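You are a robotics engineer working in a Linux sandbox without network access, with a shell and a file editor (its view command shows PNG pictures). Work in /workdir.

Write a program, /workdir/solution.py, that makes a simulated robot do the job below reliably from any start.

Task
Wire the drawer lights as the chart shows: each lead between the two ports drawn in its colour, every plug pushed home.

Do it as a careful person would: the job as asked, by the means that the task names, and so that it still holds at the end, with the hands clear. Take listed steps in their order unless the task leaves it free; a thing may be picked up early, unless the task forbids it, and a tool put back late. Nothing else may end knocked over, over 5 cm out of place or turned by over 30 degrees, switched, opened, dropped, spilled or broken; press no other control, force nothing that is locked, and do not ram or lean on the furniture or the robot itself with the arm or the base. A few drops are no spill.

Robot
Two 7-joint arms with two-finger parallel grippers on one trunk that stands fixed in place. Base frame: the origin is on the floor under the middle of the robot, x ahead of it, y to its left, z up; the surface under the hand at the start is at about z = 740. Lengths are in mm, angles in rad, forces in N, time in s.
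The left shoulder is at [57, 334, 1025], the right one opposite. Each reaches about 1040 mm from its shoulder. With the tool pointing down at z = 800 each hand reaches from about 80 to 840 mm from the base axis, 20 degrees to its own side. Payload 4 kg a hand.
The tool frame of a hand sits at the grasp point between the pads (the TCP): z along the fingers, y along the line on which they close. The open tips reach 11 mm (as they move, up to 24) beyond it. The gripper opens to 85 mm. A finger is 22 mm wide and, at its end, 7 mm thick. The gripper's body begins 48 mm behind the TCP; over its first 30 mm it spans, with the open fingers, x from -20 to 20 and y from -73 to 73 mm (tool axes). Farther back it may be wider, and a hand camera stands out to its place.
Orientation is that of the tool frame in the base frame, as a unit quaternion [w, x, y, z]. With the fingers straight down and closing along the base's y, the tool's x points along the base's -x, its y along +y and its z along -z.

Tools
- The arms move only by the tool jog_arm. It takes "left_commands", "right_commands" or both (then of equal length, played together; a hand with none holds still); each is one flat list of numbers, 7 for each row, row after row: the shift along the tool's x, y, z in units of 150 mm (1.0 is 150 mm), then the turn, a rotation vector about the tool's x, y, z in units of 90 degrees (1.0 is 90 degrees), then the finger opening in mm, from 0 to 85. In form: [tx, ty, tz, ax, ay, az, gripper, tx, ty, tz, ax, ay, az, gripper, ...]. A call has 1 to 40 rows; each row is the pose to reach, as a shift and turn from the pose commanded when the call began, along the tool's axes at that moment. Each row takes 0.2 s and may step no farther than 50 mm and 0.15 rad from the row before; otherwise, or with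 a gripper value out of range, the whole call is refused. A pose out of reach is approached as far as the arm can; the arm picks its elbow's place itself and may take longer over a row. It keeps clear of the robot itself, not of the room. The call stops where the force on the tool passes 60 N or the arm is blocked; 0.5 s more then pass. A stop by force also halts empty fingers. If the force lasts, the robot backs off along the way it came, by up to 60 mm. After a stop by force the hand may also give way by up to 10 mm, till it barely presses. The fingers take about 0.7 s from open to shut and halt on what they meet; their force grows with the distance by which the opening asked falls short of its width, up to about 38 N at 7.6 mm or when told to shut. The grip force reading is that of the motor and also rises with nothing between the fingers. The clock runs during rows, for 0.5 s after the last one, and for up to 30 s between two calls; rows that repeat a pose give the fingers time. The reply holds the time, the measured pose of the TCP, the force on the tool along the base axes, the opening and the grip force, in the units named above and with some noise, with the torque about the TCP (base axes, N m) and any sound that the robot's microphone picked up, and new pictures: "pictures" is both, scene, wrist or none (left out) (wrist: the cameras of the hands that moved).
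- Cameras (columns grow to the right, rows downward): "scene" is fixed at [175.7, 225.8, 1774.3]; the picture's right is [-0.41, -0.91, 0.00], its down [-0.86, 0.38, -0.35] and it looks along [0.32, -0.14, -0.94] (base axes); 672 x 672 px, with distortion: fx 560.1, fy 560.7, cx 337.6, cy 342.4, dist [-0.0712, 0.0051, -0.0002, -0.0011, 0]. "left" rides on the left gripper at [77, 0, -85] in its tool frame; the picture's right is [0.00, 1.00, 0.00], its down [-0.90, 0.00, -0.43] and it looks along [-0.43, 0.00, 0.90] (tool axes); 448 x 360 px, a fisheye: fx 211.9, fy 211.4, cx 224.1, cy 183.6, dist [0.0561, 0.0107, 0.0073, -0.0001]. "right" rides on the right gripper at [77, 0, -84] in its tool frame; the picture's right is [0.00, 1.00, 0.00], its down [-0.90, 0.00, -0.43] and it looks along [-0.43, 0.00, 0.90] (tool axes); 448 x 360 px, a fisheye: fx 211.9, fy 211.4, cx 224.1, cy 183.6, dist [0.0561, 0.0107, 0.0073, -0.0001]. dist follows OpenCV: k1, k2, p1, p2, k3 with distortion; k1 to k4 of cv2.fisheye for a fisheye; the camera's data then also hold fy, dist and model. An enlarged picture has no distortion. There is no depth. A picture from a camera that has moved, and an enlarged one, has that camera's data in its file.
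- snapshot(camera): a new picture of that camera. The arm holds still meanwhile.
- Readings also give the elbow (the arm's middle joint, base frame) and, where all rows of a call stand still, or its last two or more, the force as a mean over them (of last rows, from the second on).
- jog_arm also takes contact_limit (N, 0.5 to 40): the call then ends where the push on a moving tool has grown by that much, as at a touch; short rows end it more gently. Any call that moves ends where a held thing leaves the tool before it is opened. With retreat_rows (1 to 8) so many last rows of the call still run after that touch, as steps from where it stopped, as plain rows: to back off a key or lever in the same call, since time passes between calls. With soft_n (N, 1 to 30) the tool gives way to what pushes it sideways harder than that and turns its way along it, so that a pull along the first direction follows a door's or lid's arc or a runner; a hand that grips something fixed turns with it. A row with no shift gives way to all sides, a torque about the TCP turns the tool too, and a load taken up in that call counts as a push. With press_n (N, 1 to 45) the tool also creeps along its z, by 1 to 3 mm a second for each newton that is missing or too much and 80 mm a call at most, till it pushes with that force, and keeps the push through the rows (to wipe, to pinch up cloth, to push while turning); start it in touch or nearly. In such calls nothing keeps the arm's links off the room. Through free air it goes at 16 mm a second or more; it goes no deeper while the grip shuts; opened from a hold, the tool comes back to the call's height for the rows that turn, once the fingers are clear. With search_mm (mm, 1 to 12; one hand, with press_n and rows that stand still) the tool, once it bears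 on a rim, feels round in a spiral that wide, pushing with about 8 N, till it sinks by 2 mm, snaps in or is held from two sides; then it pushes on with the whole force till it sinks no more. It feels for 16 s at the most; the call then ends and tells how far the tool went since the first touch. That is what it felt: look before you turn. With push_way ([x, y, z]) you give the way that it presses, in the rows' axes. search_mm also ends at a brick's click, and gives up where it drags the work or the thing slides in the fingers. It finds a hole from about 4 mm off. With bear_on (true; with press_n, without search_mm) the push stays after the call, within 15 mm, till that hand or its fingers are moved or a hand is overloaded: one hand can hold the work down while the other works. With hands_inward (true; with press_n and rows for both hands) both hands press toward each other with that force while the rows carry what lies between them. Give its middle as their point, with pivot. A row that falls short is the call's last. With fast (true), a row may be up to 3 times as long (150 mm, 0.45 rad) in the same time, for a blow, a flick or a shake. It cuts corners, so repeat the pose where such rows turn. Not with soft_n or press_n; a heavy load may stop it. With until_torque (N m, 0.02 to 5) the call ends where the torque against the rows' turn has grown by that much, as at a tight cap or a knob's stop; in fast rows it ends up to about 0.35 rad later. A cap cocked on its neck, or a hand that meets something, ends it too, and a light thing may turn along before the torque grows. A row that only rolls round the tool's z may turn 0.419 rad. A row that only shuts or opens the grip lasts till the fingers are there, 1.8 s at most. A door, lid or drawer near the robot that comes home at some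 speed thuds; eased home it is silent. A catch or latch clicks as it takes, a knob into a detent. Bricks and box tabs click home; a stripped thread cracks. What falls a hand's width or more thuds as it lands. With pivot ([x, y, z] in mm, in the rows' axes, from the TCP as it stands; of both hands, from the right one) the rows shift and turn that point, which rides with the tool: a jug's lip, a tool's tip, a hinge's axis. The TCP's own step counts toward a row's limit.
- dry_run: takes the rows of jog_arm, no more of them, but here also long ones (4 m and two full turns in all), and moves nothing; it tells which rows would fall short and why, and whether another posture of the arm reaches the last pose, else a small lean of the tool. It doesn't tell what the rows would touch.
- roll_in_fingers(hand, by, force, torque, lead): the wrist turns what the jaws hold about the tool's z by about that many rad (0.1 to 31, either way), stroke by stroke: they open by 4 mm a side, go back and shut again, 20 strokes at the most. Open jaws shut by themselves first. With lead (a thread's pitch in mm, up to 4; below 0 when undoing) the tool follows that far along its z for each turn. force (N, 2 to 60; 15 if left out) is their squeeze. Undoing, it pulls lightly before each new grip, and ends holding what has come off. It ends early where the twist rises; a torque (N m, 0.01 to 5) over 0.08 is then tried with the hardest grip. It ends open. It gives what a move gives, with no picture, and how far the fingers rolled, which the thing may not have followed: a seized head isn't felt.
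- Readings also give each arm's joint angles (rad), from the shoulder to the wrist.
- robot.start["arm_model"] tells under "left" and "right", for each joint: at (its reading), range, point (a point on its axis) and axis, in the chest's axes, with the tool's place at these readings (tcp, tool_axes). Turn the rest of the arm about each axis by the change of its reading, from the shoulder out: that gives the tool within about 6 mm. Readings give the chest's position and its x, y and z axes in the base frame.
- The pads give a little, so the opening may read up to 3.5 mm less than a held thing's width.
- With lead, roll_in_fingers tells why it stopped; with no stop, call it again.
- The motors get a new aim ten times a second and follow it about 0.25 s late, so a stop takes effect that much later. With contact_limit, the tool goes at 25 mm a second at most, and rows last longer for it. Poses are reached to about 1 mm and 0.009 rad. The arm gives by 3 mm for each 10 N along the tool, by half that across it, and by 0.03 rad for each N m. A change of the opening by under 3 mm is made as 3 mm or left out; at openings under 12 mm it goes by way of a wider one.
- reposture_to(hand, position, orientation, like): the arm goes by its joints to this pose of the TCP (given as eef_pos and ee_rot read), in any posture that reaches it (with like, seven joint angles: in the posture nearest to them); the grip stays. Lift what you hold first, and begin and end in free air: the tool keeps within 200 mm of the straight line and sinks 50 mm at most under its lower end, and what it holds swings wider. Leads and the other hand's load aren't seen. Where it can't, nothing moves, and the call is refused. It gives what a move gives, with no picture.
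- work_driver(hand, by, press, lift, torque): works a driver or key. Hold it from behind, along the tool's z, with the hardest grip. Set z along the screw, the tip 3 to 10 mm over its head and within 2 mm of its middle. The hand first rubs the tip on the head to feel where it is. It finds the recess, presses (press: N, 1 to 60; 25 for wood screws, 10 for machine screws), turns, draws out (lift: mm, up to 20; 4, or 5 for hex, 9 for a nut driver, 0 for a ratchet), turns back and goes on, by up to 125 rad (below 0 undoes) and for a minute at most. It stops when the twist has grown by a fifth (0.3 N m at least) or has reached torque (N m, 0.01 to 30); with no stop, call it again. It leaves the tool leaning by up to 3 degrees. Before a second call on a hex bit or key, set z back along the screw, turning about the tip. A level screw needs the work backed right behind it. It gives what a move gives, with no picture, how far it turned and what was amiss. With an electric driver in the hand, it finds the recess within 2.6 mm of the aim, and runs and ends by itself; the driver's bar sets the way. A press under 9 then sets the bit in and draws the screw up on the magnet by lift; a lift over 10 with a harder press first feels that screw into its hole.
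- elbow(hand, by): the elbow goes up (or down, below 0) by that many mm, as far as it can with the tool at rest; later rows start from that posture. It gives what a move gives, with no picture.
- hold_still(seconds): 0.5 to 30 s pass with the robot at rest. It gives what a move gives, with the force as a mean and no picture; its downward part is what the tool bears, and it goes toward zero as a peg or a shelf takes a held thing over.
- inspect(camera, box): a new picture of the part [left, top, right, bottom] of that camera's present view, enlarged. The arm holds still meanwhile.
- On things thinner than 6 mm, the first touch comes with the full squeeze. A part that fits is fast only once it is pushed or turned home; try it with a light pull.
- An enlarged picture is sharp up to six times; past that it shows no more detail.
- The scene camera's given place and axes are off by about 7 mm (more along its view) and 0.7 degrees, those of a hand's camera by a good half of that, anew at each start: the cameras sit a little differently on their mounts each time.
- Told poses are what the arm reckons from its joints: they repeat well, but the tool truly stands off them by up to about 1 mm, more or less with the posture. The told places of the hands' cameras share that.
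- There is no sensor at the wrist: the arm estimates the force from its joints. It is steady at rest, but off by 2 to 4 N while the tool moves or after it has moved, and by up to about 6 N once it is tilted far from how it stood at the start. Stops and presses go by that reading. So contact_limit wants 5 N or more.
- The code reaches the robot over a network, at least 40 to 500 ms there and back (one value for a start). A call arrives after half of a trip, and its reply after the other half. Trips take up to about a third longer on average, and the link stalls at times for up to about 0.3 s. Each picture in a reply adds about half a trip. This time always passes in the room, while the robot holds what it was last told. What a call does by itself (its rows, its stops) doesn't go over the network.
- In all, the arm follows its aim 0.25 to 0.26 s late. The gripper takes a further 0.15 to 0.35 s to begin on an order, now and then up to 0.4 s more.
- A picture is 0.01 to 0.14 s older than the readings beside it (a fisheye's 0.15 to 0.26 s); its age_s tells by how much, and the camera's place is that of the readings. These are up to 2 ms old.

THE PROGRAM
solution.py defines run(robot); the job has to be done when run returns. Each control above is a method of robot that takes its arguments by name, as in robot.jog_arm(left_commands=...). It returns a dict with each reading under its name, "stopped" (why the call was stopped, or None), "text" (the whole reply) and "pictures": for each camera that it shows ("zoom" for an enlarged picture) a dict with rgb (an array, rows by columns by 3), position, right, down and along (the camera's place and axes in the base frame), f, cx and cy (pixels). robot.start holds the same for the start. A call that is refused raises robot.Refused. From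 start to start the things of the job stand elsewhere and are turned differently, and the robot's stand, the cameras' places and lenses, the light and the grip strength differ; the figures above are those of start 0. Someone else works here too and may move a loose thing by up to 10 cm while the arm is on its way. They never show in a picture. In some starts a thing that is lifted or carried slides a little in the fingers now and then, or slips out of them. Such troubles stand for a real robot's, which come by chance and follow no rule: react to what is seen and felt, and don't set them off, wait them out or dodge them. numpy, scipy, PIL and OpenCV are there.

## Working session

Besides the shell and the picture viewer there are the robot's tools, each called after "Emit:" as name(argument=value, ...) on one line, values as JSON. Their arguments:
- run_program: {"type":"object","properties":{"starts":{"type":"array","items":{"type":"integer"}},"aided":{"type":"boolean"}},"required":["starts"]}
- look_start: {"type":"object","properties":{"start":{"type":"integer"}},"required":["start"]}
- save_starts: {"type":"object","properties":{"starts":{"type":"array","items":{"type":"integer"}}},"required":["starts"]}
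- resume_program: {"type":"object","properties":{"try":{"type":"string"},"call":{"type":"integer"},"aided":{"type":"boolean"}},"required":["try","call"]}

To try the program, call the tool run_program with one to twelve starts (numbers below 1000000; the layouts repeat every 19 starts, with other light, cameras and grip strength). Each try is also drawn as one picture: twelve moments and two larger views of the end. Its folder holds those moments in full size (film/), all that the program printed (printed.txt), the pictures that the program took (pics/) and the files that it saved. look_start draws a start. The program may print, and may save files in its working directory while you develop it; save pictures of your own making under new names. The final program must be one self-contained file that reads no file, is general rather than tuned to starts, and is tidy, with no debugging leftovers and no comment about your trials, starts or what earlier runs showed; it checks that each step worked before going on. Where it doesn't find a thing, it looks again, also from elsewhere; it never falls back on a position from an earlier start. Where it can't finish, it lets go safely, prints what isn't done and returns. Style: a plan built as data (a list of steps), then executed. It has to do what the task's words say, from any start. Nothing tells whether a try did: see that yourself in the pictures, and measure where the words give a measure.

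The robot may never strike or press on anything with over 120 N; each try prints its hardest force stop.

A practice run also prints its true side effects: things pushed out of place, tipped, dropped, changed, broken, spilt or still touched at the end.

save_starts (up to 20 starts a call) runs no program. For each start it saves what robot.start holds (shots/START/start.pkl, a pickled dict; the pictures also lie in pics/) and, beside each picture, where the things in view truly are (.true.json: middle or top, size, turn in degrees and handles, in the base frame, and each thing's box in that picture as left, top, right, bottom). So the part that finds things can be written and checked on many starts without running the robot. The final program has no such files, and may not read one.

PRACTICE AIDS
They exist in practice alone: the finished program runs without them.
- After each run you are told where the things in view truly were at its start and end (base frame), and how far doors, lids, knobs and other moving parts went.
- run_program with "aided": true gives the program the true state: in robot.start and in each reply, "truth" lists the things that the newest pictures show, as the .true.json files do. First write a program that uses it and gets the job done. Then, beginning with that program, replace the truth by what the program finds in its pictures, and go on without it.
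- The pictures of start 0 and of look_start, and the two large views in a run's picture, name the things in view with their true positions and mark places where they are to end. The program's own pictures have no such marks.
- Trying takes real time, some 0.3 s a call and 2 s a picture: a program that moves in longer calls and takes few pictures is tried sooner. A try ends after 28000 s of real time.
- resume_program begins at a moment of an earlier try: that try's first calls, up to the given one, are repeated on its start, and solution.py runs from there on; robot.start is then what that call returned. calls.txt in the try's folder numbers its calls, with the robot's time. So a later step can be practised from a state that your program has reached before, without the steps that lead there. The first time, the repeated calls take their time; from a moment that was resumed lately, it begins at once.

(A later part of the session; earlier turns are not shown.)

Emit:
run_program(starts=[1968,1987,2006,1926,1945])

```text
start 1968: the program ran to its end; ended at 2004 s after 893 calls; force stops 0; side effects: none; picture: runs/046_start1968/film.png
truly, at the start (base frame, mm): orange lead middle [550.0, 182.0, 744.0]; orange plug middle [653.0, 218.0, 746.0], turned -83.0 degrees; orange plug middle [660.0, 175.0, 746.0], turned -85.0 degrees; red lead middle [476.0, 434.0, 743.0]; red plug middle [581.0, 465.0, 746.0], turned -86.0 degrees; red plug middle [585.0, 419.0, 746.0], turned -86.0 degrees; yellow lead middle [522.0, 3.0, 743.0]; yellow plug middle [628.0, 32.0, 746.0], turned -87.0 degrees; yellow plug middle [630.0, -14.0, 746.0], turned -87.0 degrees; blue lead middle [482.0, 296.0, 743.0]; blue plug middle [591.0, 308.0, 746.0], turned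 -96.0 degrees; blue plug middle [586.0, 263.0, 746.0], turned -96.0 degrees; green lead middle [504.0, -256.0, 745.0]; green plug middle [616.0, -282.0, 746.0], turned -114.0 degrees; green plug middle [576.0, -337.0, 746.0], turned -122.0 degrees; purple lead middle [539.0, 137.0, 744.0]
truly, at the end (base frame, mm): orange lead middle [588.0, 440.0, 755.0]; orange plug middle [692.0, 475.0, 774.0], turned -90.0 degrees; orange plug middle [692.0, 400.0, 774.0], turned -90.0 degrees; red lead middle [588.0, 318.0, 755.0]; red plug middle [692.0, 355.0, 774.0], turned -90.0 degrees; red plug middle [692.0, 275.0, 775.0], turned -90.0 degrees; yellow lead middle [601.0, 122.0, 756.0]; yellow plug middle [692.0, 230.0, 774.0], turned -89.0 degrees; yellow plug middle [692.0, 15.0, 774.0], turned -91.0 degrees; blue lead middle [595.0, 64.0, 757.0]; blue plug middle [692.0, 152.0, 774.0], turned -90.0 degrees; blue plug middle [692.0, -27.0, 774.0], turned -90.0 degrees; green lead middle [592.0, 8.0, 757.0]; green plug middle [692.0, 85.0, 774.0], turned -90.0 degrees; green plug middle [692.0, -69.0, 774.0], turned -90.0 degrees; purple lead middle [595.0, -169.0, 756.0]
All leads are wired.

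start 1987: the program ran to its end; ended at 1605 s after 804 calls; force stops 0; side effects: none; picture: runs/046_start1987/film.png
truly, at the start (base frame, mm): orange lead middle [550.0, 182.0, 744.0]; orange plug middle [653.0, 218.0, 746.0], turned -83.0 degrees; orange plug middle [660.0, 175.0, 746.0], turned -85.0 degrees; red lead middle [477.0, 434.0, 743.0]; red plug middle [582.0, 465.0, 746.0], turned -86.0 degrees; red plug middle [585.0, 419.0, 746.0], turned -86.0 degrees; yellow lead middle [522.0, 3.0, 743.0]; yellow plug middle [628.0, 31.0, 746.0], turned -87.0 degrees; yellow plug middle [630.0, -15.0, 746.0], turned -87.0 degrees; blue lead middle [483.0, 296.0, 743.0]; blue plug middle [591.0, 308.0, 746.0], turned -96.0 degrees; blue plug middle [586.0, 262.0, 746.0], turned -96.0 degrees; green lead middle [504.0, -256.0, 745.0]; green plug middle [616.0, -282.0, 746.0], turned -114.0 degrees; green plug middle [576.0, -337.0, 746.0], turned -122.0 degrees; purple lead middle [539.0, 136.0, 744.0]
truly, at the end (base frame, mm): orange lead middle [588.0, 439.0, 755.0]; orange plug middle [692.0, 475.0, 774.0], turned -90.0 degrees; orange plug middle [692.0, 400.0, 774.0], turned -90.0 degrees; red lead middle [588.0, 318.0, 754.0]; red plug middle [692.0, 355.0, 774.0], turned -90.0 degrees; red plug middle [692.0, 275.0, 774.0], turned -90.0 degrees; yellow lead middle [601.0, 122.0, 755.0]; yellow plug middle [692.0, 229.0, 774.0], turned -89.0 degrees; yellow plug middle [692.0, 15.0, 773.0], turned -90.0 degrees; blue lead middle [595.0, 64.0, 756.0]; blue plug middle [692.0, 152.0, 774.0], turned -90.0 degrees; blue plug middle [692.0, -27.0, 774.0], turned -90.0 degrees; green lead middle [592.0, 7.0, 756.0]; green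 plug middle [692.0, 85.0, 774.0], turned -90.0 degrees; green plug middle [692.0, -69.0, 774.0], turned -90.0 degrees; purple lead middle [589.0, -169.0, 756.0]
All leads are wired.

start 2006: the program ran to its end; ended at 1694 s after 761 calls; force stops 0; side effects: none; picture: runs/046_start2006/film.png
truly, at the start (base frame, mm): orange lead middle [550.0, 182.0, 744.0]; orange plug middle [653.0, 218.0, 746.0], turned -83.0 degrees; orange plug middle [660.0, 175.0, 746.0], turned -85.0 degrees; red lead middle [476.0, 434.0, 743.0]; red plug middle [581.0, 465.0, 746.0], turned -86.0 degrees; red plug middle [585.0, 419.0, 746.0], turned -86.0 degrees; yellow lead middle [522.0, 3.0, 743.0]; yellow plug middle [628.0, 32.0, 746.0], turned -87.0 degrees; yellow plug middle [630.0, -14.0, 746.0], turned -87.0 degrees; blue lead middle [482.0, 296.0, 743.0]; blue plug middle [591.0, 308.0, 746.0], turned -96.0 degrees; blue plug middle [586.0, 263.0, 746.0], turned -96.0 degrees; green lead middle [504.0, -256.0, 745.0]; green plug middle [616.0, -282.0, 746.0], turned -114.0 degrees; green plug middle [576.0, -337.0, 746.0], turned -122.0 degrees; purple lead middle [539.0, 137.0, 744.0]
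truly, at the end (base frame, mm): orange lead middle [588.0, 439.0, 755.0]; orange plug middle [692.0, 475.0, 774.0], turned -90.0 degrees; orange plug middle [692.0, 400.0, 774.0], turned -90.0 degrees; red lead middle [588.0, 318.0, 755.0]; red plug middle [692.0, 355.0, 774.0], turned -90.0 degrees; red plug middle [692.0, 275.0, 774.0], turned -90.0 degrees; yellow lead middle [601.0, 122.0, 755.0]; yellow plug middle [692.0, 230.0, 774.0], turned -89.0 degrees; yellow plug middle [692.0, 15.0, 773.0], turned -90.0 degrees; blue lead middle [595.0, 64.0, 757.0]; blue plug middle [692.0, 152.0, 774.0], turned -90.0 degrees; blue plug middle [692.0, -27.0, 774.0], turned -90.0 degrees; green lead middle [602.0, -1.0, 761.0]; green plug middle [692.0, 85.0, 773.0], turned 89.0 degrees; green plug middle [692.0, -69.0, 774.0], turned 89.0 degrees; purple lead middle [589.0, -169.0, 756.0]
All leads are wired.

start 1926: the program ran to its end; ended at 1586 s after 773 calls; force stops 0; side effects: none; picture: runs/046_start1926/film.png
truly, at the start (base frame, mm): orange lead middle [400.0, 241.0, 743.0]; orange plug middle [506.0, 260.0, 746.0], turned -88.0 degrees; orange plug middle [508.0, 214.0, 746.0], turned -88.0 degrees; red lead middle [303.0, 451.0, 743.0]; red plug middle [346.0, 550.0, 746.0], turned -39.0 degrees; red plug middle [392.0, 521.0, 746.0], turned -41.0 degrees; yellow lead middle [305.0, -1.0, 743.0]; yellow plug middle [412.0, 24.0, 746.0], turned -89.0 degrees; yellow plug middle [413.0, -22.0, 746.0], turned -89.0 degrees; blue lead middle [318.0, 381.0, 744.0]; blue plug middle [421.0, 328.0, 746.0], turned -124.0 degrees; blue plug middle [390.0, 314.0, 746.0], turned -114.0 degrees; green lead middle [402.0, -258.0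, 743.0]; green plug middle [494.0, -200.0, 746.0], turned -70.0 degrees; green plug middle [510.0, -243.0, 746.0], turned -70.0 degrees; purple lead middle [339.0, 161.0, 743.0]
truly, at the end (base frame, mm): orange lead middle [438.0, 496.0, 756.0]; orange plug middle [542.0, 525.0, 774.0], turned -90.0 degrees; orange plug middle [542.0, 450.0, 774.0], turned -90.0 degrees; red lead middle [441.0, 364.0, 759.0]; red plug middle [542.0, 405.0, 773.0], turned 90.0 degrees; red plug middle [542.0, 325.0, 774.0], turned 90.0 degrees; yellow lead middle [451.0, 172.0, 755.0]; yellow plug middle [542.0, 279.0, 774.0], turned -89.0 degrees; yellow plug middle [542.0, 65.0, 773.0], turned -91.0 degrees; blue lead middle [446.0, 114.0, 755.0]; blue plug middle [542.0, 202.0, 774.0], turned -89.0 degrees; blue plug middle [542.0, 23.0, 774.0], turned -90.0 degrees; green lead middle [442.0, 59.0, 757.0]; green plug middle [542.0, 135.0, 774.0], turned -90.0 degrees; green plug middle [542.0, -19.0, 774.0], turned -90.0 degrees; purple lead middle [439.0, -118.0, 756.0]
All leads are wired.

start 1945: the program ran to its end; ended at 1501 s after 775 calls; force stops 0; side effects: none; picture: runs/046_start1945/film.png
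truly, at the start (base frame, mm): orange lead middle [400.0, 241.0, 743.0]; orange plug middle [506.0, 260.0, 746.0], turned -88.0 degrees; orange plug middle [508.0, 214.0, 746.0], turned -88.0 degrees; red lead middle [303.0, 451.0, 743.0]; red plug middle [346.0, 550.0, 746.0], turned -39.0 degrees; red plug middle [392.0, 521.0, 746.0], turned -41.0 degrees; yellow lead middle [305.0, -1.0, 743.0]; yellow plug middle [412.0, 24.0, 746.0], turned -89.0 degrees; yellow plug middle [413.0, -22.0, 746.0], turned -89.0 degrees; blue lead middle [318.0, 381.0, 744.0]; blue plug middle [421.0, 328.0, 746.0], turned -124.0 degrees; blue plug middle [390.0, 314.0, 746.0], turned -114.0 degrees; green lead middle [402.0, -258.0, 743.0]; green plug middle [494.0, -200.0, 746.0], turned -70.0 degrees; green plug middle [510.0, -243.0, 746.0], turned -70.0 degrees; purple lead middle [339.0, 161.0, 743.0]
truly, at the end (base frame, mm): orange lead middle [438.0, 493.0, 755.0]; orange plug middle [542.0, 525.0, 774.0], turned -90.0 degrees; orange plug middle [542.0, 450.0, 774.0], turned -90.0 degrees; red lead middle [441.0, 365.0, 755.0]; red plug middle [542.0, 325.0, 774.0], turned -90.0 degrees; red plug middle [541.0, 405.0, 773.0], turned -90.0 degrees; yellow lead middle [451.0, 172.0, 755.0]; yellow plug middle [542.0, 279.0, 774.0], turned -89.0 degrees; yellow plug middle [542.0, 65.0, 774.0], turned -91.0 degrees; blue lead middle [445.0, 112.0, 755.0]; blue plug middle [542.0, 202.0, 774.0], turned -89.0 degrees; blue plug middle [542.0, 23.0, 774.0], turned -91.0 degrees; green lead middle [442.0, 59.0, 756.0]; green plug middle [542.0, 135.0, 774.0], turned -90.0 degrees; green plug middle [542.0, -19.0, 774.0], turned -90.0 degrees; purple lead middle [439.0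, -117.0, 756.0]
All leads are wired.
```

```bash
cd /workdir; for s in 1968 1987 2006 1926 1945; do echo "== $s"; ls runs/046_start$s | tr '\n' ' '; echo; cat runs/046_start$s/printed.txt | head -20; grep -E "^ take|bends|^loose|pinch|set free" runs/046_start$s/dev.txt | cut -c1-130; done
```

```text
== 1968
calls.txt dev.txt film film.png pics printed.txt rec.pkl solution.py states.pkl 
All leads are wired.
[143]   bends orange purple 6 33
[217]   bends green black 34 96
[220]   bends green black 33 103
[229]   pinch [ 442. -213.  746.] -138 underfoot 63 [0.4 0.2 2.2] [0.7, 0.2, 6.2] 14.3
[292]   bends black green 31 148
[295]   bends black green 32 118
[304]   pinch [ 433. -428.  746.] 15 underfoot 20 [0.4 0.1 2.3] [0.6, 0.9, 4.4] 14.0
[317]   bends black green 214 60
[397]   bends purple blue 113 28
[414]   bends purple blue 112 29
[429]   bends purple blue 112 30
[446]   bends purple blue 113 29
[462]   bends purple blue 113 28
[470]   pinch [606. 160. 746.] -64 underfoot 0 [0.3 0.6 0.2] [0.6, -1.0, 1.7] 14.0
[484]   bends purple yellow 48 30
== 1987
calls.txt dev.txt film film.png pics printed.txt rec.pkl solution.py states.pkl 
All leads are wired.
[114]   bends red black 670 32
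[145]   bends orange purple 6 33
[221]   bends green black 33 75
[224]   bends green black 33 119
[231]   pinch [ 442. -215.  747.] -138 underfoot 67 [0.1 0.5 2.6] [0.8, -1.2, 4.4] 13.7
[323]   bends black green 136 40
[397]   bends purple blue 110 30
== 2006
calls.txt dev.txt film film.png pics printed.txt rec.pkl solution.py states.pkl 
All leads are wired.
[145]   bends orange purple 6 36
[218]   bends green black 32 83
[221]   bends green black 31 113
[229]   pinch [ 442. -213.  746.] -138 underfoot 65 [0.1 0.4 2.7] [0.8, -0.3, 7.3] 13.9
[245]   bends black yellow 427 40
[245]   bends black green 47 101
[248]   bends black yellow 425 40
[248]   bends black green 45 73
[257]   pinch [ 441. -430.  746.] -166 underfoot 0 [ 0.  -0.7 -0.1] [1.0, -1.2, 0.6] 13.9
[270]   bends black green 197 30
[345]   bends purple blue 111 27
== 1926
calls.txt dev.txt film film.png pics printed.txt rec.pkl solution.py states.pkl 
All leads are wired.
[114]   bends red blue 37 98
[117]   bends red blue 37 87
[126]   pinch [294. 398. 746.] 56 underfoot 0 [-0.   0.1 -0.2] [0.4, 2.6, -0.5] 14.4
[142]   bends blue red 138 27
[245]   bends green black 99 53
[276]   bends black purple 334 27
[276]   bends black red 794 33
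[276]   bends black green 129 47
== 1945
calls.txt dev.txt film film.png pics printed.txt rec.pkl solution.py states.pkl 
All leads are wired.
[117]   bends red blue 37 84
[120]   bends red blue 37 91
[128]   pinch [292. 397. 746.] 56 underfoot 1 [ 0.  -0.3 -0.1] [0.8, -0.1, 1.1] 14.4
[144]   bends orange purple 114 26
[218]   bends green black 99 50
[248]   bends black purple 334 54
[248]   bends black green 117 43
```

View /workdir/runs/046_start2006/film.png

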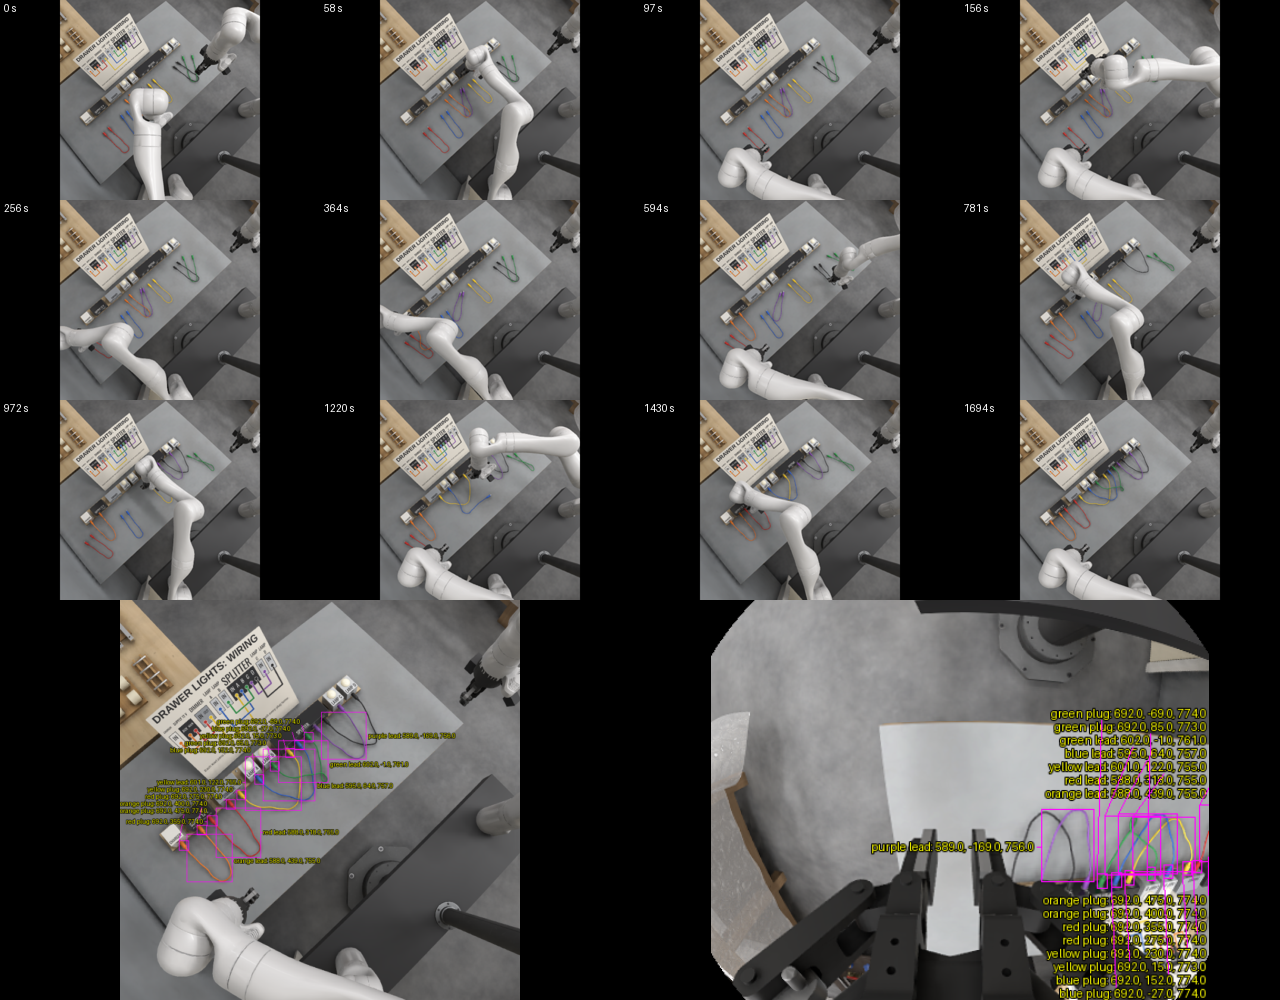

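```bash
cd /workdir && for s in 1968 1987 2006 1926 1945; do echo "== $s"; grep -vE "STEP|in hand|push |home\?|hole off|eased|find |first |plug \[|grasp z|opening|carried|bends|laid down|table seen|mount|^ *\[ ?[0-9-]+\.|chart" runs/046_start$s/dev.txt | cut -c1-120; done
```

```text
== 1968
 [  86.1   16.3  -25.7  -67.5 -109.5 -151.4 -223.4 -290.4]
[107] loose [('red', 588.0, 419.0, 0), ('red', 584.0, 465.0, 0), ('orange', 656.0, 219.0, 10), ('orange', 662.0, 174.0, 
[115]  take red  [588. 419. 746.] left [-0.  0.  0.] port None cost 2 clock 195.5 [(576.0, 420.0, 1190.0, -0.0, 8.0, 1.0
[144]  take orange  [655. 219. 746.] left [10.  0. -0.] port 0 cost 1 clock 279.9 [(575.0, 218.0, 1190.0, 10.0, 7.0, -3.
[180]  take orange  [508. 351. 746.] left [-80.   0.  -0.] port 1 cost -3 clock 373.3 [(655.0, 400.0, 870.0, -0.0, 0.0, 
[221]  take green cable [ 444. -212.  746.] right [43.  0.  0.] port None cost 29 clock 446.9 [(518.0, -262.0, 970.0, 43
[229]   pinch [ 442. -213.  746.] -138 underfoot 63 [0.4 0.2 2.2] [0.7, 0.2, 6.2] 14.3
[296]  take black cable [ 429. -429.  746.] right [7. 0. 0.] port None cost 13 clock 619.1 [(513.0, -396.0, 970.0, 7.0, 
[304]   pinch [ 433. -428.  746.] 15 underfoot 20 [0.4 0.1 2.3] [0.6, 0.9, 4.4] 14.0
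[318]  take black  [ 606. -212.  746.] right [-10.   0.   0.] port 13 cost -1 clock 702.1 [(575.0, -212.0, 1190.0, -10.0
[362]  take black  [ 493. -110.  746.] right [100.   0.   0.] port 11 cost 2 clock 804.7 [(653.0, -151.0, 870.0, -0.0, 0
[398]  take purple  [623. 122. 746.] left [-70.   6. -16.] port 10 cost 30 clock 872.4 [(575.0, 127.0, 1190.0, -70.0, 5.
[415]  take purple  [624. 122. 746.] left [-70.   6. -16.] port 10 cost 55 clock 906.6 [(575.0, 127.0, 1190.0, -70.0, 5.
[430]  take purple  [615. 102. 746.] left [-50.   6. -16.] port 10 cost 93 clock 937.4 [(575.0, 106.0, 1190.0, -50.0, 14
[447]  take purple  [615. 102. 746.] left [-50.   6. -16.] port 10 cost 116 clock 969.7 [(575.0, 106.0, 1190.0, -50.0, 1
[463]  take purple cable [607. 158. 746.] left [-60.   0.   0.] port None cost 7 clock 1000.6 [(575.0, 155.0, 1190.0, -6
[470]   pinch [606. 160. 746.] -64 underfoot 0 [0.3 0.6 0.2] [0.6, -1.0, 1.7] 14.0
[485]  take purple  [657. -93. 746.] right [-20.   0.   0.] port 10 cost 0 clock 1086.6 [(575.0, -92.0, 1190.0, -20.0, 1
[521]  take purple  [ 487. -257.  746.] right [-120.    0.    0.] port 12 cost 3 clock 1182.0 [(653.0, -223.0, 870.0, -0
[557]  take yellow  [630.  31. 746.] left [-0.  0. -0.] port 4 cost 0 clock 1250.9 [(575.0, 31.0, 1190.0, -0.0, 14.0, -8
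[594]  take yellow  [482.  66. 746.] left [-100.    0.   -8.] port 7 cost 5 clock 1342.9 [(653.0, 18.0, 870.0, -0.0, 0.0
[631]  take blue  [593. 308. 746.] left [-10.   0.  -0.] port 5 cost 1 clock 1411.8 [(575.0, 308.0, 1190.0, -10.0, 8.0, 
[667]  take blue  [485.  -9. 746.] right [-100.    0.    8.] port 8 cost 5 clock 1515.5 [(654.0, -29.0, 870.0, -0.0, 0.0
[703]  take red  [599. 593. 746.] left [10.  0. -0.] port 2 cost -4 clock 1586.3 [(576.0, 593.0, 1190.0, 10.0, 15.0, 5.0
[743]  take red  [481. 195. 746.] left [-100.    0.   -0.] port 3 cost 1 clock 1694.4 [(655.0, 275.0, 870.0, -0.0, 0.0, 
[779]  take green  [ 611. -368.  746.] right [20.  0.  0.] port 9 cost 9 clock 1765.7 [(574.0, -369.0, 1190.0, 20.0, 7.0
[820]  take green  [491. 101. 746.] left [100.   0.  -0.] port 6 cost 2 clock 1879.9 [(653.0, 85.0, 870.0, -0.0, 0.0, -0
[893] All leads are wired.
== 1987
 [  84.2   14.3  -27.7  -69.8 -111.7 -153.7 -225.6 -292.7]
[107] loose [('red', 587.0, 419.0, 0), ('red', 583.0, 465.0, 0), ('orange', 655.0, 218.0, 10), ('orange', 663.0, 174.0, 
[115]  take red  [586. 418. 747.] left [-0.  0.  0.] port None cost 2 clock 169.7 [(575.0, 418.0, 1190.0, -0.0, 8.0, 1.0
[146]  take orange  [655. 218. 747.] left [10.  0. -0.] port 0 cost 1 clock 251.1 [(575.0, 218.0, 1190.0, 10.0, 7.0, -3.
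[184]  take orange  [508. 349. 747.] left [-80.   0.  -0.] port 1 cost -3 clock 338.3 [(654.0, 400.0, 870.0, -0.0, 0.0, 
[225]  take green cable [ 442. -213.  747.] right [43.  0.  0.] port None cost 30 clock 403.8 [(516.0, -264.0, 970.0, 43
[231]   pinch [ 442. -215.  747.] -138 underfoot 67 [0.1 0.5 2.6] [0.8, -1.2, 4.4] 13.7
[295]  take black  [ 606. -384.  747.] right [10.  0.  0.] port 13 cost 19 clock 551.5 [(574.0, -384.0, 1190.0, 10.0, 8.
[324]  take black  [ 604. -223.  747.] right [10.  0.  0.] port 13 cost -1 clock 631.6 [(575.0, -223.0, 1190.0, 10.0, 8.
[362]  take black  [ 508. -120.  747.] right [90.  0.  0.] port 11 cost 1 clock 716.4 [(653.0, -154.0, 870.0, -0.0, 0.0,
[398]  take purple  [623. 122. 747.] left [-60.   6. -16.] port 10 cost 27 clock 777.5 [(575.0, 127.0, 1190.0, -60.0, 6.
[437]  take purple  [ 457. -252.  747.] right [-110.    0.    0.] port 12 cost 2 clock 876.8 [(654.0, -226.0, 870.0, -0.
[475]  take yellow  [630.  31. 747.] left [-0.  0. -0.] port 4 cost 0 clock 941.4 [(575.0, 31.0, 1190.0, -0.0, 14.0, -8.
[511]  take yellow  [483.  65. 747.] left [-100.    0.   -8.] port 7 cost 5 clock 1022.7 [(654.0, 17.0, 870.0, -0.0, 0.0
[548]  take blue  [593. 307. 747.] left [-10.   0.  -0.] port 5 cost 1 clock 1083.4 [(575.0, 308.0, 1190.0, -10.0, 8.0, 
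[584]  take blue  [484. -11. 747.] right [-100.    0.    8.] port 8 cost 5 clock 1178.2 [(654.0, -30.0, 870.0, -0.0, 0.0
[620]  take red  [619. 590. 747.] left [10.  0. -0.] port 2 cost -4 clock 1240.0 [(575.0, 589.0, 1190.0, 10.0, 15.0, 4.0
[657]  take red  [479. 195. 747.] left [-100.    0.   -0.] port 3 cost 1 clock 1334.9 [(654.0, 275.0, 870.0, -0.0, 0.0, 
[694]  take green  [ 594. -355.  747.] right [30.  0.  0.] port 9 cost 6 clock 1399.4 [(574.0, -356.0, 1190.0, 30.0, 7.0
[734]  take green  [492. 100. 747.] left [90.  0. -0.] port 6 cost 1 clock 1502.7 [(654.0, 84.0, 870.0, -0.0, 0.0, -0.0)
[804] All leads are wired.
== 2006
 [  85.5   15.4  -26.6  -68.5 -110.6 -152.7 -224.7 -291.7]
[107] loose [('red', 582.0, 465.0, 0), ('red', 587.0, 420.0, 0), ('orange', 654.0, 220.0, 10), ('orange', 661.0, 175.0, 
[115]  take red  [587. 419. 746.] left [0. 0. 0.] port None cost 3 clock 194.3 [(574.0, 419.0, 1190.0, 0.0, 8.0, 1.0), (
[146]  take orange  [654. 219. 746.] left [10.  0. -0.] port 0 cost 1 clock 280.3 [(574.0, 218.0, 1190.0, 10.0, 7.0, -3.
[183]  take orange  [510. 350. 746.] left [-80.   0.  -0.] port 1 cost -3 clock 373.3 [(653.0, 400.0, 870.0, 0.0, 0.0, -
[222]  take green cable [ 442. -212.  746.] right [43.  0.  0.] port None cost 30 clock 443.0 [(517.0, -262.0, 970.0, 43
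[229]   pinch [ 442. -213.  746.] -138 underfoot 65 [0.1 0.4 2.7] [0.8, -0.3, 7.3] 13.9
[249]  take black cable [ 436. -433.  746.] right [0. 0. 0.] port None cost 9 clock 533.0 [(528.0, -402.0, 970.0, 0.0, 0
[257]   pinch [ 441. -430.  746.] -166 underfoot 0 [ 0.  -0.7 -0.1] [1.0, -1.2, 0.6] 13.9
[271]  take black  [ 599. -238.  746.] right [-20.   0.   0.] port 13 cost -1 clock 615.7 [(575.0, -237.0, 1190.0, -20.0
[307]  take black  [ 508. -116.  746.] right [90.  0.  0.] port 11 cost 1 clock 705.7 [(654.0, -153.0, 870.0, 0.0, 0.0, 
[346]  take purple  [623. 122. 746.] left [-70.   6. -16.] port 10 cost 30 clock 776.3 [(575.0, 127.0, 1190.0, -70.0, 5.
[388]  take purple  [ 462. -251.  746.] right [-110.    0.    0.] port 12 cost 2 clock 887.8 [(654.0, -225.0, 870.0, 0.0
[425]  take yellow  [630.  32. 746.] left [ 0.  0. -0.] port 4 cost 0 clock 958.0 [(575.0, 32.0, 1190.0, 0.0, 14.0, -8.0
[462]  take yellow  [484.  66. 746.] left [-100.    0.   -8.] port 7 cost 5 clock 1046.4 [(653.0, 18.0, 870.0, 0.0, 0.0,
[498]  take blue  [592. 307. 746.] left [-10.   0.  -0.] port 5 cost 1 clock 1114.5 [(574.0, 308.0, 1190.0, -10.0, 8.0, 
[536]  take blue  [483. -12. 746.] right [-100.    0.    8.] port 8 cost 5 clock 1218.9 [(654.0, -29.0, 870.0, 0.0, 0.0,
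[572]  take red  [618. 593. 746.] left [20.  0. -0.] port 2 cost -4 clock 1288.0 [(574.0, 592.0, 1190.0, 20.0, 16.0, 2.0
[610]  take red  [480. 195. 746.] left [-100.    0.   -0.] port 3 cost 1 clock 1391.5 [(653.0, 275.0, 870.0, 0.0, 0.0, -
[647]  take green  [ 575. -367.  746.] right [0. 0. 0.] port 9 cost 2 clock 1461.4 [(572.0, -367.0, 1190.0, 0.0, 8.0, -1
[686]  take green  [489.  88. 746.] left [110.   0.  -0.] port 6 cost 3 clock 1572.5 [(653.0, 85.0, 870.0, 0.0, 0.0, -0.
[761] All leads are wired.
== 1926
 [  64.7   22.8  -19.1  -61.1 -103.  -175.  -242.1]
[107] loose [('red', 392.0, 521.0, 50), ('red', 346.0, 550.0, 50), ('orange', 509.0, 213.0, 0), ('orange', 507.0, 259.0,
[118]  take red cable [292. 395. 746.] left [ 53. -12.   0.] port None cost 32 clock 181.5 [(354.0, 471.0, 970.0, 53.0, 
[126]   pinch [294. 398. 746.] 56 underfoot 0 [-0.   0.1 -0.2] [0.4, 2.6, -0.5] 14.4
[143]  take blue  [362. 424. 746.] left [-90.   0.   0.] port None cost 20 clock 262.5 [(362.0, 427.0, 1190.0, -90.0, -0
[172]  take orange  [507. 258. 746.] left [-0.  0. -0.] port 0 cost -2 clock 343.7 [(424.0, 258.0, 1190.0, -0.0, 0.0, -0
[210]  take orange  [341. 352. 746.] left [-90.   0.  -0.] port 1 cost -2 clock 432.3 [(503.0, 449.0, 870.0, -0.0, 0.0, 
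[246]  take green  [ 495. -199.  746.] right [20.  0.  0.] port None cost 6 clock 495.7 [(424.0, -200.0, 1190.0, 20.0, 0
[277]  take black  [ 488. -122.  746.] right [30.  0.  0.] port 13 cost -1 clock 578.4 [(424.0, -124.0, 1190.0, 30.0, 0.
[312]  take black  [358. -84. 746.] right [90.  0.  0.] port 11 cost 1 clock 659.5 [(503.0, -103.0, 870.0, -0.0, 0.0, 0.
[352]  take purple  [439. 204. 746.] right [10.  0.  0.] port 10 cost 1 clock 722.1 [(424.0, 203.0, 1190.0, 10.0, 17.0, 
[389]  take purple  [ 330. -223.  746.] right [-100.    0.    0.] port 12 cost 1 clock 829.5 [(503.0, -175.0, 870.0, -0.
[424]  take yellow  [411.  23. 746.] left [-0.  0. -0.] port 4 cost -1 clock 892.8 [(408.0, 23.0, 1190.0, -0.0, 0.0, -0.
[460]  take yellow  [420. 111. 746.] left [-70.   0.  -0.] port 7 cost -1 clock 978.4 [(503.0, 64.0, 870.0, -0.0, 0.0, -
[498]  take blue  [463. 415. 746.] left [-10.   0.  -0.] port 5 cost -2 clock 1038.3 [(424.0, 416.0, 1190.0, -10.0, 0.0,
[534]  take blue  [332.  43. 746.] left [-100.    0.   -0.] port 8 cost 3 clock 1134.3 [(503.0, 23.0, 870.0, -0.0, 0.0, 
[580]  take red  [421. 608. 746.] left [-0.  0. -0.] port 3 cost 3 clock 1211.0 [(418.0, 608.0, 1190.0, -0.0, 0.0, 0.0),
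[619]  take red  [332. 473. 746.] left [110.   0.  -0.] port 2 cost 0 clock 1300.1 [(503.0, 404.0, 870.0, -0.0, 0.0, -0.
[658]  take green  [ 457. -310.  746.] right [-10.   0.   0.] port 6 cost 0 clock 1368.1 [(424.0, -310.0, 1190.0, -10.0,
[698]  take green  [330. -33. 746.] right [-100.    0.    0.] port 9 cost 3 clock 1471.9 [(503.0, -19.0, 870.0, -0.0, 0.
[773] All leads are wired.
== 1945
 [  65.4   23.5  -18.5  -60.5 -102.5 -174.5 -241.4]
[110] loose [('red', 392.0, 520.0, 50), ('red', 347.0, 549.0, 50), ('orange', 511.0, 212.0, 0), ('orange', 509.0, 258.0,
[121]  take red cable [286. 388. 746.] left [ 40. -12.   0.] port None cost 31 clock 166.9 [(355.0, 463.0, 970.0, 40.0, 
[128]   pinch [292. 397. 746.] 56 underfoot 1 [ 0.  -0.3 -0.1] [0.8, -0.1, 1.1] 14.4
[145]  take orange  [509. 259. 746.] left [-0.  0. -0.] port 0 cost -1 clock 246.4 [(425.0, 259.0, 1190.0, -0.0, 0.0, -0
[180]  take orange  [345. 352. 746.] left [-90.   0.  -0.] port 1 cost -2 clock 329.1 [(504.0, 449.0, 870.0, -0.0, 0.0, 
[219]  take green  [ 496. -199.  746.] right [20.  0.  0.] port None cost 6 clock 391.5 [(424.0, -200.0, 1190.0, 20.0, 0
[249]  take black  [ 488. -122.  746.] right [30.  0.  0.] port 13 cost -1 clock 469.1 [(424.0, -124.0, 1190.0, 30.0, 0.
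[284]  take black  [359. -83. 746.] right [90.  0.  0.] port 11 cost 1 clock 547.2 [(503.0, -102.0, 870.0, -0.0, 0.0, 0.
[324]  take purple  [442. 204. 746.] right [10.  0.  0.] port 10 cost 2 clock 604.8 [(425.0, 204.0, 1190.0, 10.0, 17.0, 
[361]  take purple  [ 329. -223.  746.] right [-100.    0.    0.] port 12 cost 1 clock 707.2 [(503.0, -174.0, 870.0, -0.
[397]  take yellow  [412.  23. 746.] left [-0.  0. -0.] port 4 cost -1 clock 766.9 [(409.0, 23.0, 1190.0, -0.0, 0.0, -0.
[436]  take yellow  [420. 109. 746.] left [-70.   0.  -0.] port 7 cost -1 clock 852.0 [(503.0, 65.0, 870.0, -0.0, 0.0, -
[473]  take blue  [383. 350. 746.] left [-80.   0.  -0.] port 8 cost 1 clock 907.2 [(382.0, 353.0, 1190.0, -80.0, 0.0, 0
[510]  take blue  [332. 188. 746.] left [100.   0.  -0.] port 5 cost 1 clock 994.8 [(504.0, 201.0, 870.0, -0.0, 0.0, -0.
[547]  take red  [444. 578. 746.] left [-20.   0.  -0.] port 3 cost 11 clock 1053.9 [(425.0, 579.0, 1190.0, -20.0, 0.0, 
[574]  take red  [457. 371. 746.] left [-0.  0. -0.] port 2 cost -3 clock 1132.3 [(425.0, 371.0, 1190.0, -0.0, 0.0, 0.0)
[611]  take red  [334. 254. 746.] left [-110.    0.   -0.] port 3 cost 1 clock 1217.5 [(504.0, 324.0, 870.0, -0.0, 0.0, 
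[647]  take green  [ 459. -311.  746.] right [-20.   0.   0.] port 6 cost 0 clock 1277.7 [(424.0, -310.0, 1190.0, -20.0,
[694]  take green  [331. -33. 746.] right [-100.    0.    0.] port 9 cost 3 clock 1385.7 [(503.0, -19.0, 870.0, -0.0, 0.
[775] All leads are wired.
```

```bash
cd /workdir && for s in 1968 1987 2006 1926 1945; do echo "== $s"; grep -E "(plug|lead|\)): " runs/046_start$s/dev.txt | cut -c1-150; done; sed -n '/^\[39[0-9]\]/,/^\[485\]/p' runs/046_start1968/dev.txt | cut -c1-200; echo; sed -n '/^\[229\]/,/^\[296\]/p' runs/046_start1968/dev.txt | cut -c1-200; cat all.py ov.py
```

```text
== 1968
[314] the first black plug: the lead had to be moved to a better place first
[409] the first purple plug: the left arm fell short of [621. 126. 769.]
[424] the first purple plug: stopped in row 7 (left hand): the force on the tool changed by as much as was asked
[441] the first purple plug: stopped in row 7 (left hand): the force on the tool changed by as much as was asked
[457] the first purple plug: stopped in row 7 (left hand): the force on the tool changed by as much as was asked
[481] the first purple plug: the lead had to be moved to a better place first
== 1987
[311] the first black plug: the black plug has shifted in the fingers
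== 2006
[267] the first black plug: the lead had to be moved to a better place first
== 1926
== 1945
[561] the first red plug: the red plug has shifted in the fingers
[390]   home? black [ 0.4 -0.1  0. ] 0.96
[390] STEP making room for the purple lead
[393] STEP the first purple plug
[397]  find purple 112 [(616.0, 101.0, -50, 1.3, 0.0, 167.0), (623.0, 122.0, -70, 1.29, 0.0, 116.0)]
[397]   bends purple blue 113 28
[398]  take purple  [623. 122. 746.] left [-70.   6. -16.] port 10 cost 30 clock 872.4 [(575.0, 127.0, 1190.0, -70.0, 5.0, 6.0), (510.0, -209.0, 1190.0, -0.0, 20.0, -25.0), (510.0, -209.0, 1060.0, -0.
[401]   first [623.  120.7 746.3] -67.7 1.0 guess [623. 122. 746.] -70
[404]   plug [623.  120.6 746. ] -67.1 0.4 1.0 [  0. 128.] over table -0.3
[404]   grasp z 769.2 shift 0.0
[409] the first purple plug: the left arm fell short of [621. 126. 769.]
[414]  find purple 113 [(615.0, 102.0, -50, 1.33, 0.0, 150.0), (624.0, 122.0, -70, 1.31, 0.0, 113.0)]
[414]   bends purple blue 112 29
[415]  take purple  [624. 122. 746.] left [-70.   6. -16.] port 10 cost 55 clock 906.6 [(575.0, 127.0, 1190.0, -70.0, 5.0, 6.0), (510.0, -209.0, 1190.0, -0.0, 20.0, -25.0), (510.0, -209.0, 1060.0, -0.
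[418]   first [623.7 120.9 746.3] -67.1 1.0 guess [624. 122. 746.] -70
[421]   plug [623.8 121.1 746.6] -66.6 0.4 1.0 [  0. 111.] over table 0.3
[421]   grasp z 769.2 shift 0.0
[424] the first purple plug: stopped in row 7 (left hand): the force on the tool changed by as much as was asked
[429]  find purple 113 [(615.0, 102.0, -50, 1.34, 0.0, 146.0), (624.0, 122.0, -70, 1.31, 0.0, 115.0)]
[429]   bends purple blue 112 30
[430]  take purple  [615. 102. 746.] left [-50.   6. -16.] port 10 cost 93 clock 937.4 [(575.0, 106.0, 1190.0, -50.0, 14.0, 7.0), (510.0, -209.0, 1190.0, -0.0, 20.0, -25.0), (510.0, -209.0, 1060.0, -0
[433]   first [615.2 100.7 746.3] -50.6 1.0 guess [615. 102. 746.] -50
[436]   plug [615.3 100.2 745.5] -50.3 0.5 1.0 [  0. 149.] over table -0.7
[436]   grasp z 769.2 shift 0.0
[441] the first purple plug: stopped in row 7 (left hand): the force on the tool changed by as much as was asked
[446]  find purple 113 [(615.0, 102.0, -50, 1.35, 0.0, 125.0), (626.0, 122.0, -60, 1.33, 0.0, 102.0)]
[446]   bends purple blue 113 29
[447]  take purple  [615. 102. 746.] left [-50.   6. -16.] port 10 cost 116 clock 969.7 [(575.0, 106.0, 1190.0, -50.0, 14.0, 7.0), (510.0, -209.0, 1190.0, -0.0, 20.0, -25.0), (510.0, -209.0, 1060.0, -
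[450]   first [615.1 100.6 746.3] -50.4 1.0 guess [615. 102. 746.] -50
[453]   plug [615.1 100.9 746.7] -50.4 -0.8 1.0 [  0. 126.] over table 0.4
[453]   grasp z 769.2 shift 0.0
[457] the first purple plug: stopped in row 7 (left hand): the force on the tool changed by as much as was asked
[462]  find purple 113 [(615.0, 102.0, -50, 1.35, 0.0, 112.0), (626.0, 123.0, -60, 1.34, 0.0, 90.0)]
[462]   bends purple blue 113 28
[463]  take purple cable [607. 158. 746.] left [-60.   0.   0.] port None cost 7 clock 1000.6 [(575.0, 155.0, 1190.0, -60.0, 6.0, 5.0), (604.0, -80.0, 1190.0, -60.0, 29.0, 13.0), (604.0, -80.0, 820.0,
[470]   pinch [606. 160. 746.] -64 underfoot 0 [0.3 0.6 0.2] [0.6, -1.0, 1.7] 14.0
[471]   opening 2.8
[473]   carried True [603. -80. 819.] [-1.4, 0.8, 0.9] 2.8
[475]   laid down [603. -80. 769.] -61
[481] the first purple plug: the lead had to be moved to a better place first
[484]  find purple -104 [(657.0, -93.0, -20, 1.34, 0.0, 0.0), (625.0, -115.0, -70, 1.33, 0.0, 3.0)]
[484]   bends purple yellow 48 30
[485]  take purple  [657. -93. 746.] right [-20.   0.   0.] port 10 cost 0 clock 1086.6 [(575.0, -92.0, 1190.0, -20.0, 11.0, 11.0), (539.0, -269.0, 1190.0, -0.0, 0.0, 0.0), (539.0, -269.0, 1060.0, -0.

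[229]   pinch [ 442. -213.  746.] -138 underfoot 63 [0.4 0.2 2.2] [0.7, 0.2, 6.2] 14.3
[230]   opening 3.8
[232]   carried True [ 438. -396.  817.] [0.2, 0.0, -0.1] 3.1
[234]   laid down [ 438. -396.  768.] 74
[242] STEP the first black plug
[245]  find black 0 []
[248]  find black -27 []
[252]  find black 214 []
[256]  find black -269 [(590.0, -355.0, 180, 0.97, 0.0, 399.0), (473.0, -407.0, -150, 0.95, 9.0, 117.0), (541.0, -386.0, 10, 0.87, 0.0, 120.0)]
[260]  find black 456 []
[263]  find black 30 []
[266]  find black 63 []
[270]  find black -179 []
[274]  find black 304 []
[277]  find black 536 []
[281]  find black -30 []
[284]  find black -117 []
[288]  find black 124 []
[292]  find black -359 [(590.0, -357.0, -170, 1.08, 0.0, 415.0), (476.0, -407.0, -150, 0.92, 17.0, 119.0), (602.0, -386.0, 10, 0.9, 0.0, 295.0)]
[292]   bends black green 31 148
[295]   bends black green 32 118
[296]  take black cable [ 429. -429.  746.] right [7. 0. 0.] port None cost 13 clock 619.1 [(513.0, -396.0, 970.0, 7.0, 0.0, -0.0), (513.0, -396.0, 1190.0, 7.0, 0.0, -0.0), (569.0, -195.0, 1190.0, -14
# all.py RUN [first last] -> montage of all pictures of a run
import sys,glob,os
from PIL import Image,ImageDraw
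d=sys.argv[1]; a,b=map(int,sys.argv[2:4]) if len(sys.argv)>2 else (1,99999)
num=lambda f:int(os.path.basename(f).split('_')[0])
fs=[f for f in sorted(glob.glob(f'runs/{d}/pics/*.png'),key=num) if a<=num(f)<=b][:16]
W=Image.new('RGB',(1600,400*((len(fs)+3)//4)))
for i,f in enumerate(fs):
    im=Image.open(f).convert('RGB')
    if 'scene' in f and os.environ.get('CROP'): im=im.crop(eval(os.environ['CROP']))
    im=im.resize((400,400),Image.LANCZOS); ImageDraw.Draw(im).text((4,4),str(num(f)),fill=(255,255,0)); W.paste(im,((i%4)*400,(i//4)*400))
W.save('v/a.png')
# ov.py RUNDIR [first last] -> montage of overview pictures from pics/
import sys,glob,json,os
import numpy as np
from PIL import Image,ImageDraw
d=sys.argv[1]; a,b=map(int,sys.argv[2:4]) if len(sys.argv)>2 else (0,99999)
fs=sorted(glob.glob(f'runs/{d}/pics/*_zoom.png'),key=lambda f:int(os.path.basename(f).split('_')[0]))
out=[]
for f in fs:
    n=int(os.path.basename(f).split('_')[0]); j=json.load(open(f[:-4]+'.json'))
    p=j.get('position')
    if a<=n<=b and p[2]>1055: out.append((n,f))
out=[o for o,p in zip(out,out[1:]+[(10**6,0)]) if p[0]-o[0]>4][:16]
W=Image.new('RGB',(1600,400*((len(out)+3)//4)))
for i,(n,f) in enumerate(out):
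    im=Image.open(f).convert('RGB').resize((400,400)); ImageDraw.Draw(im).text((4,4),str(n),fill=(255,255,0)); W.paste(im,((i%4)*400,(i//4)*400))
W.save('v/a.png')
```

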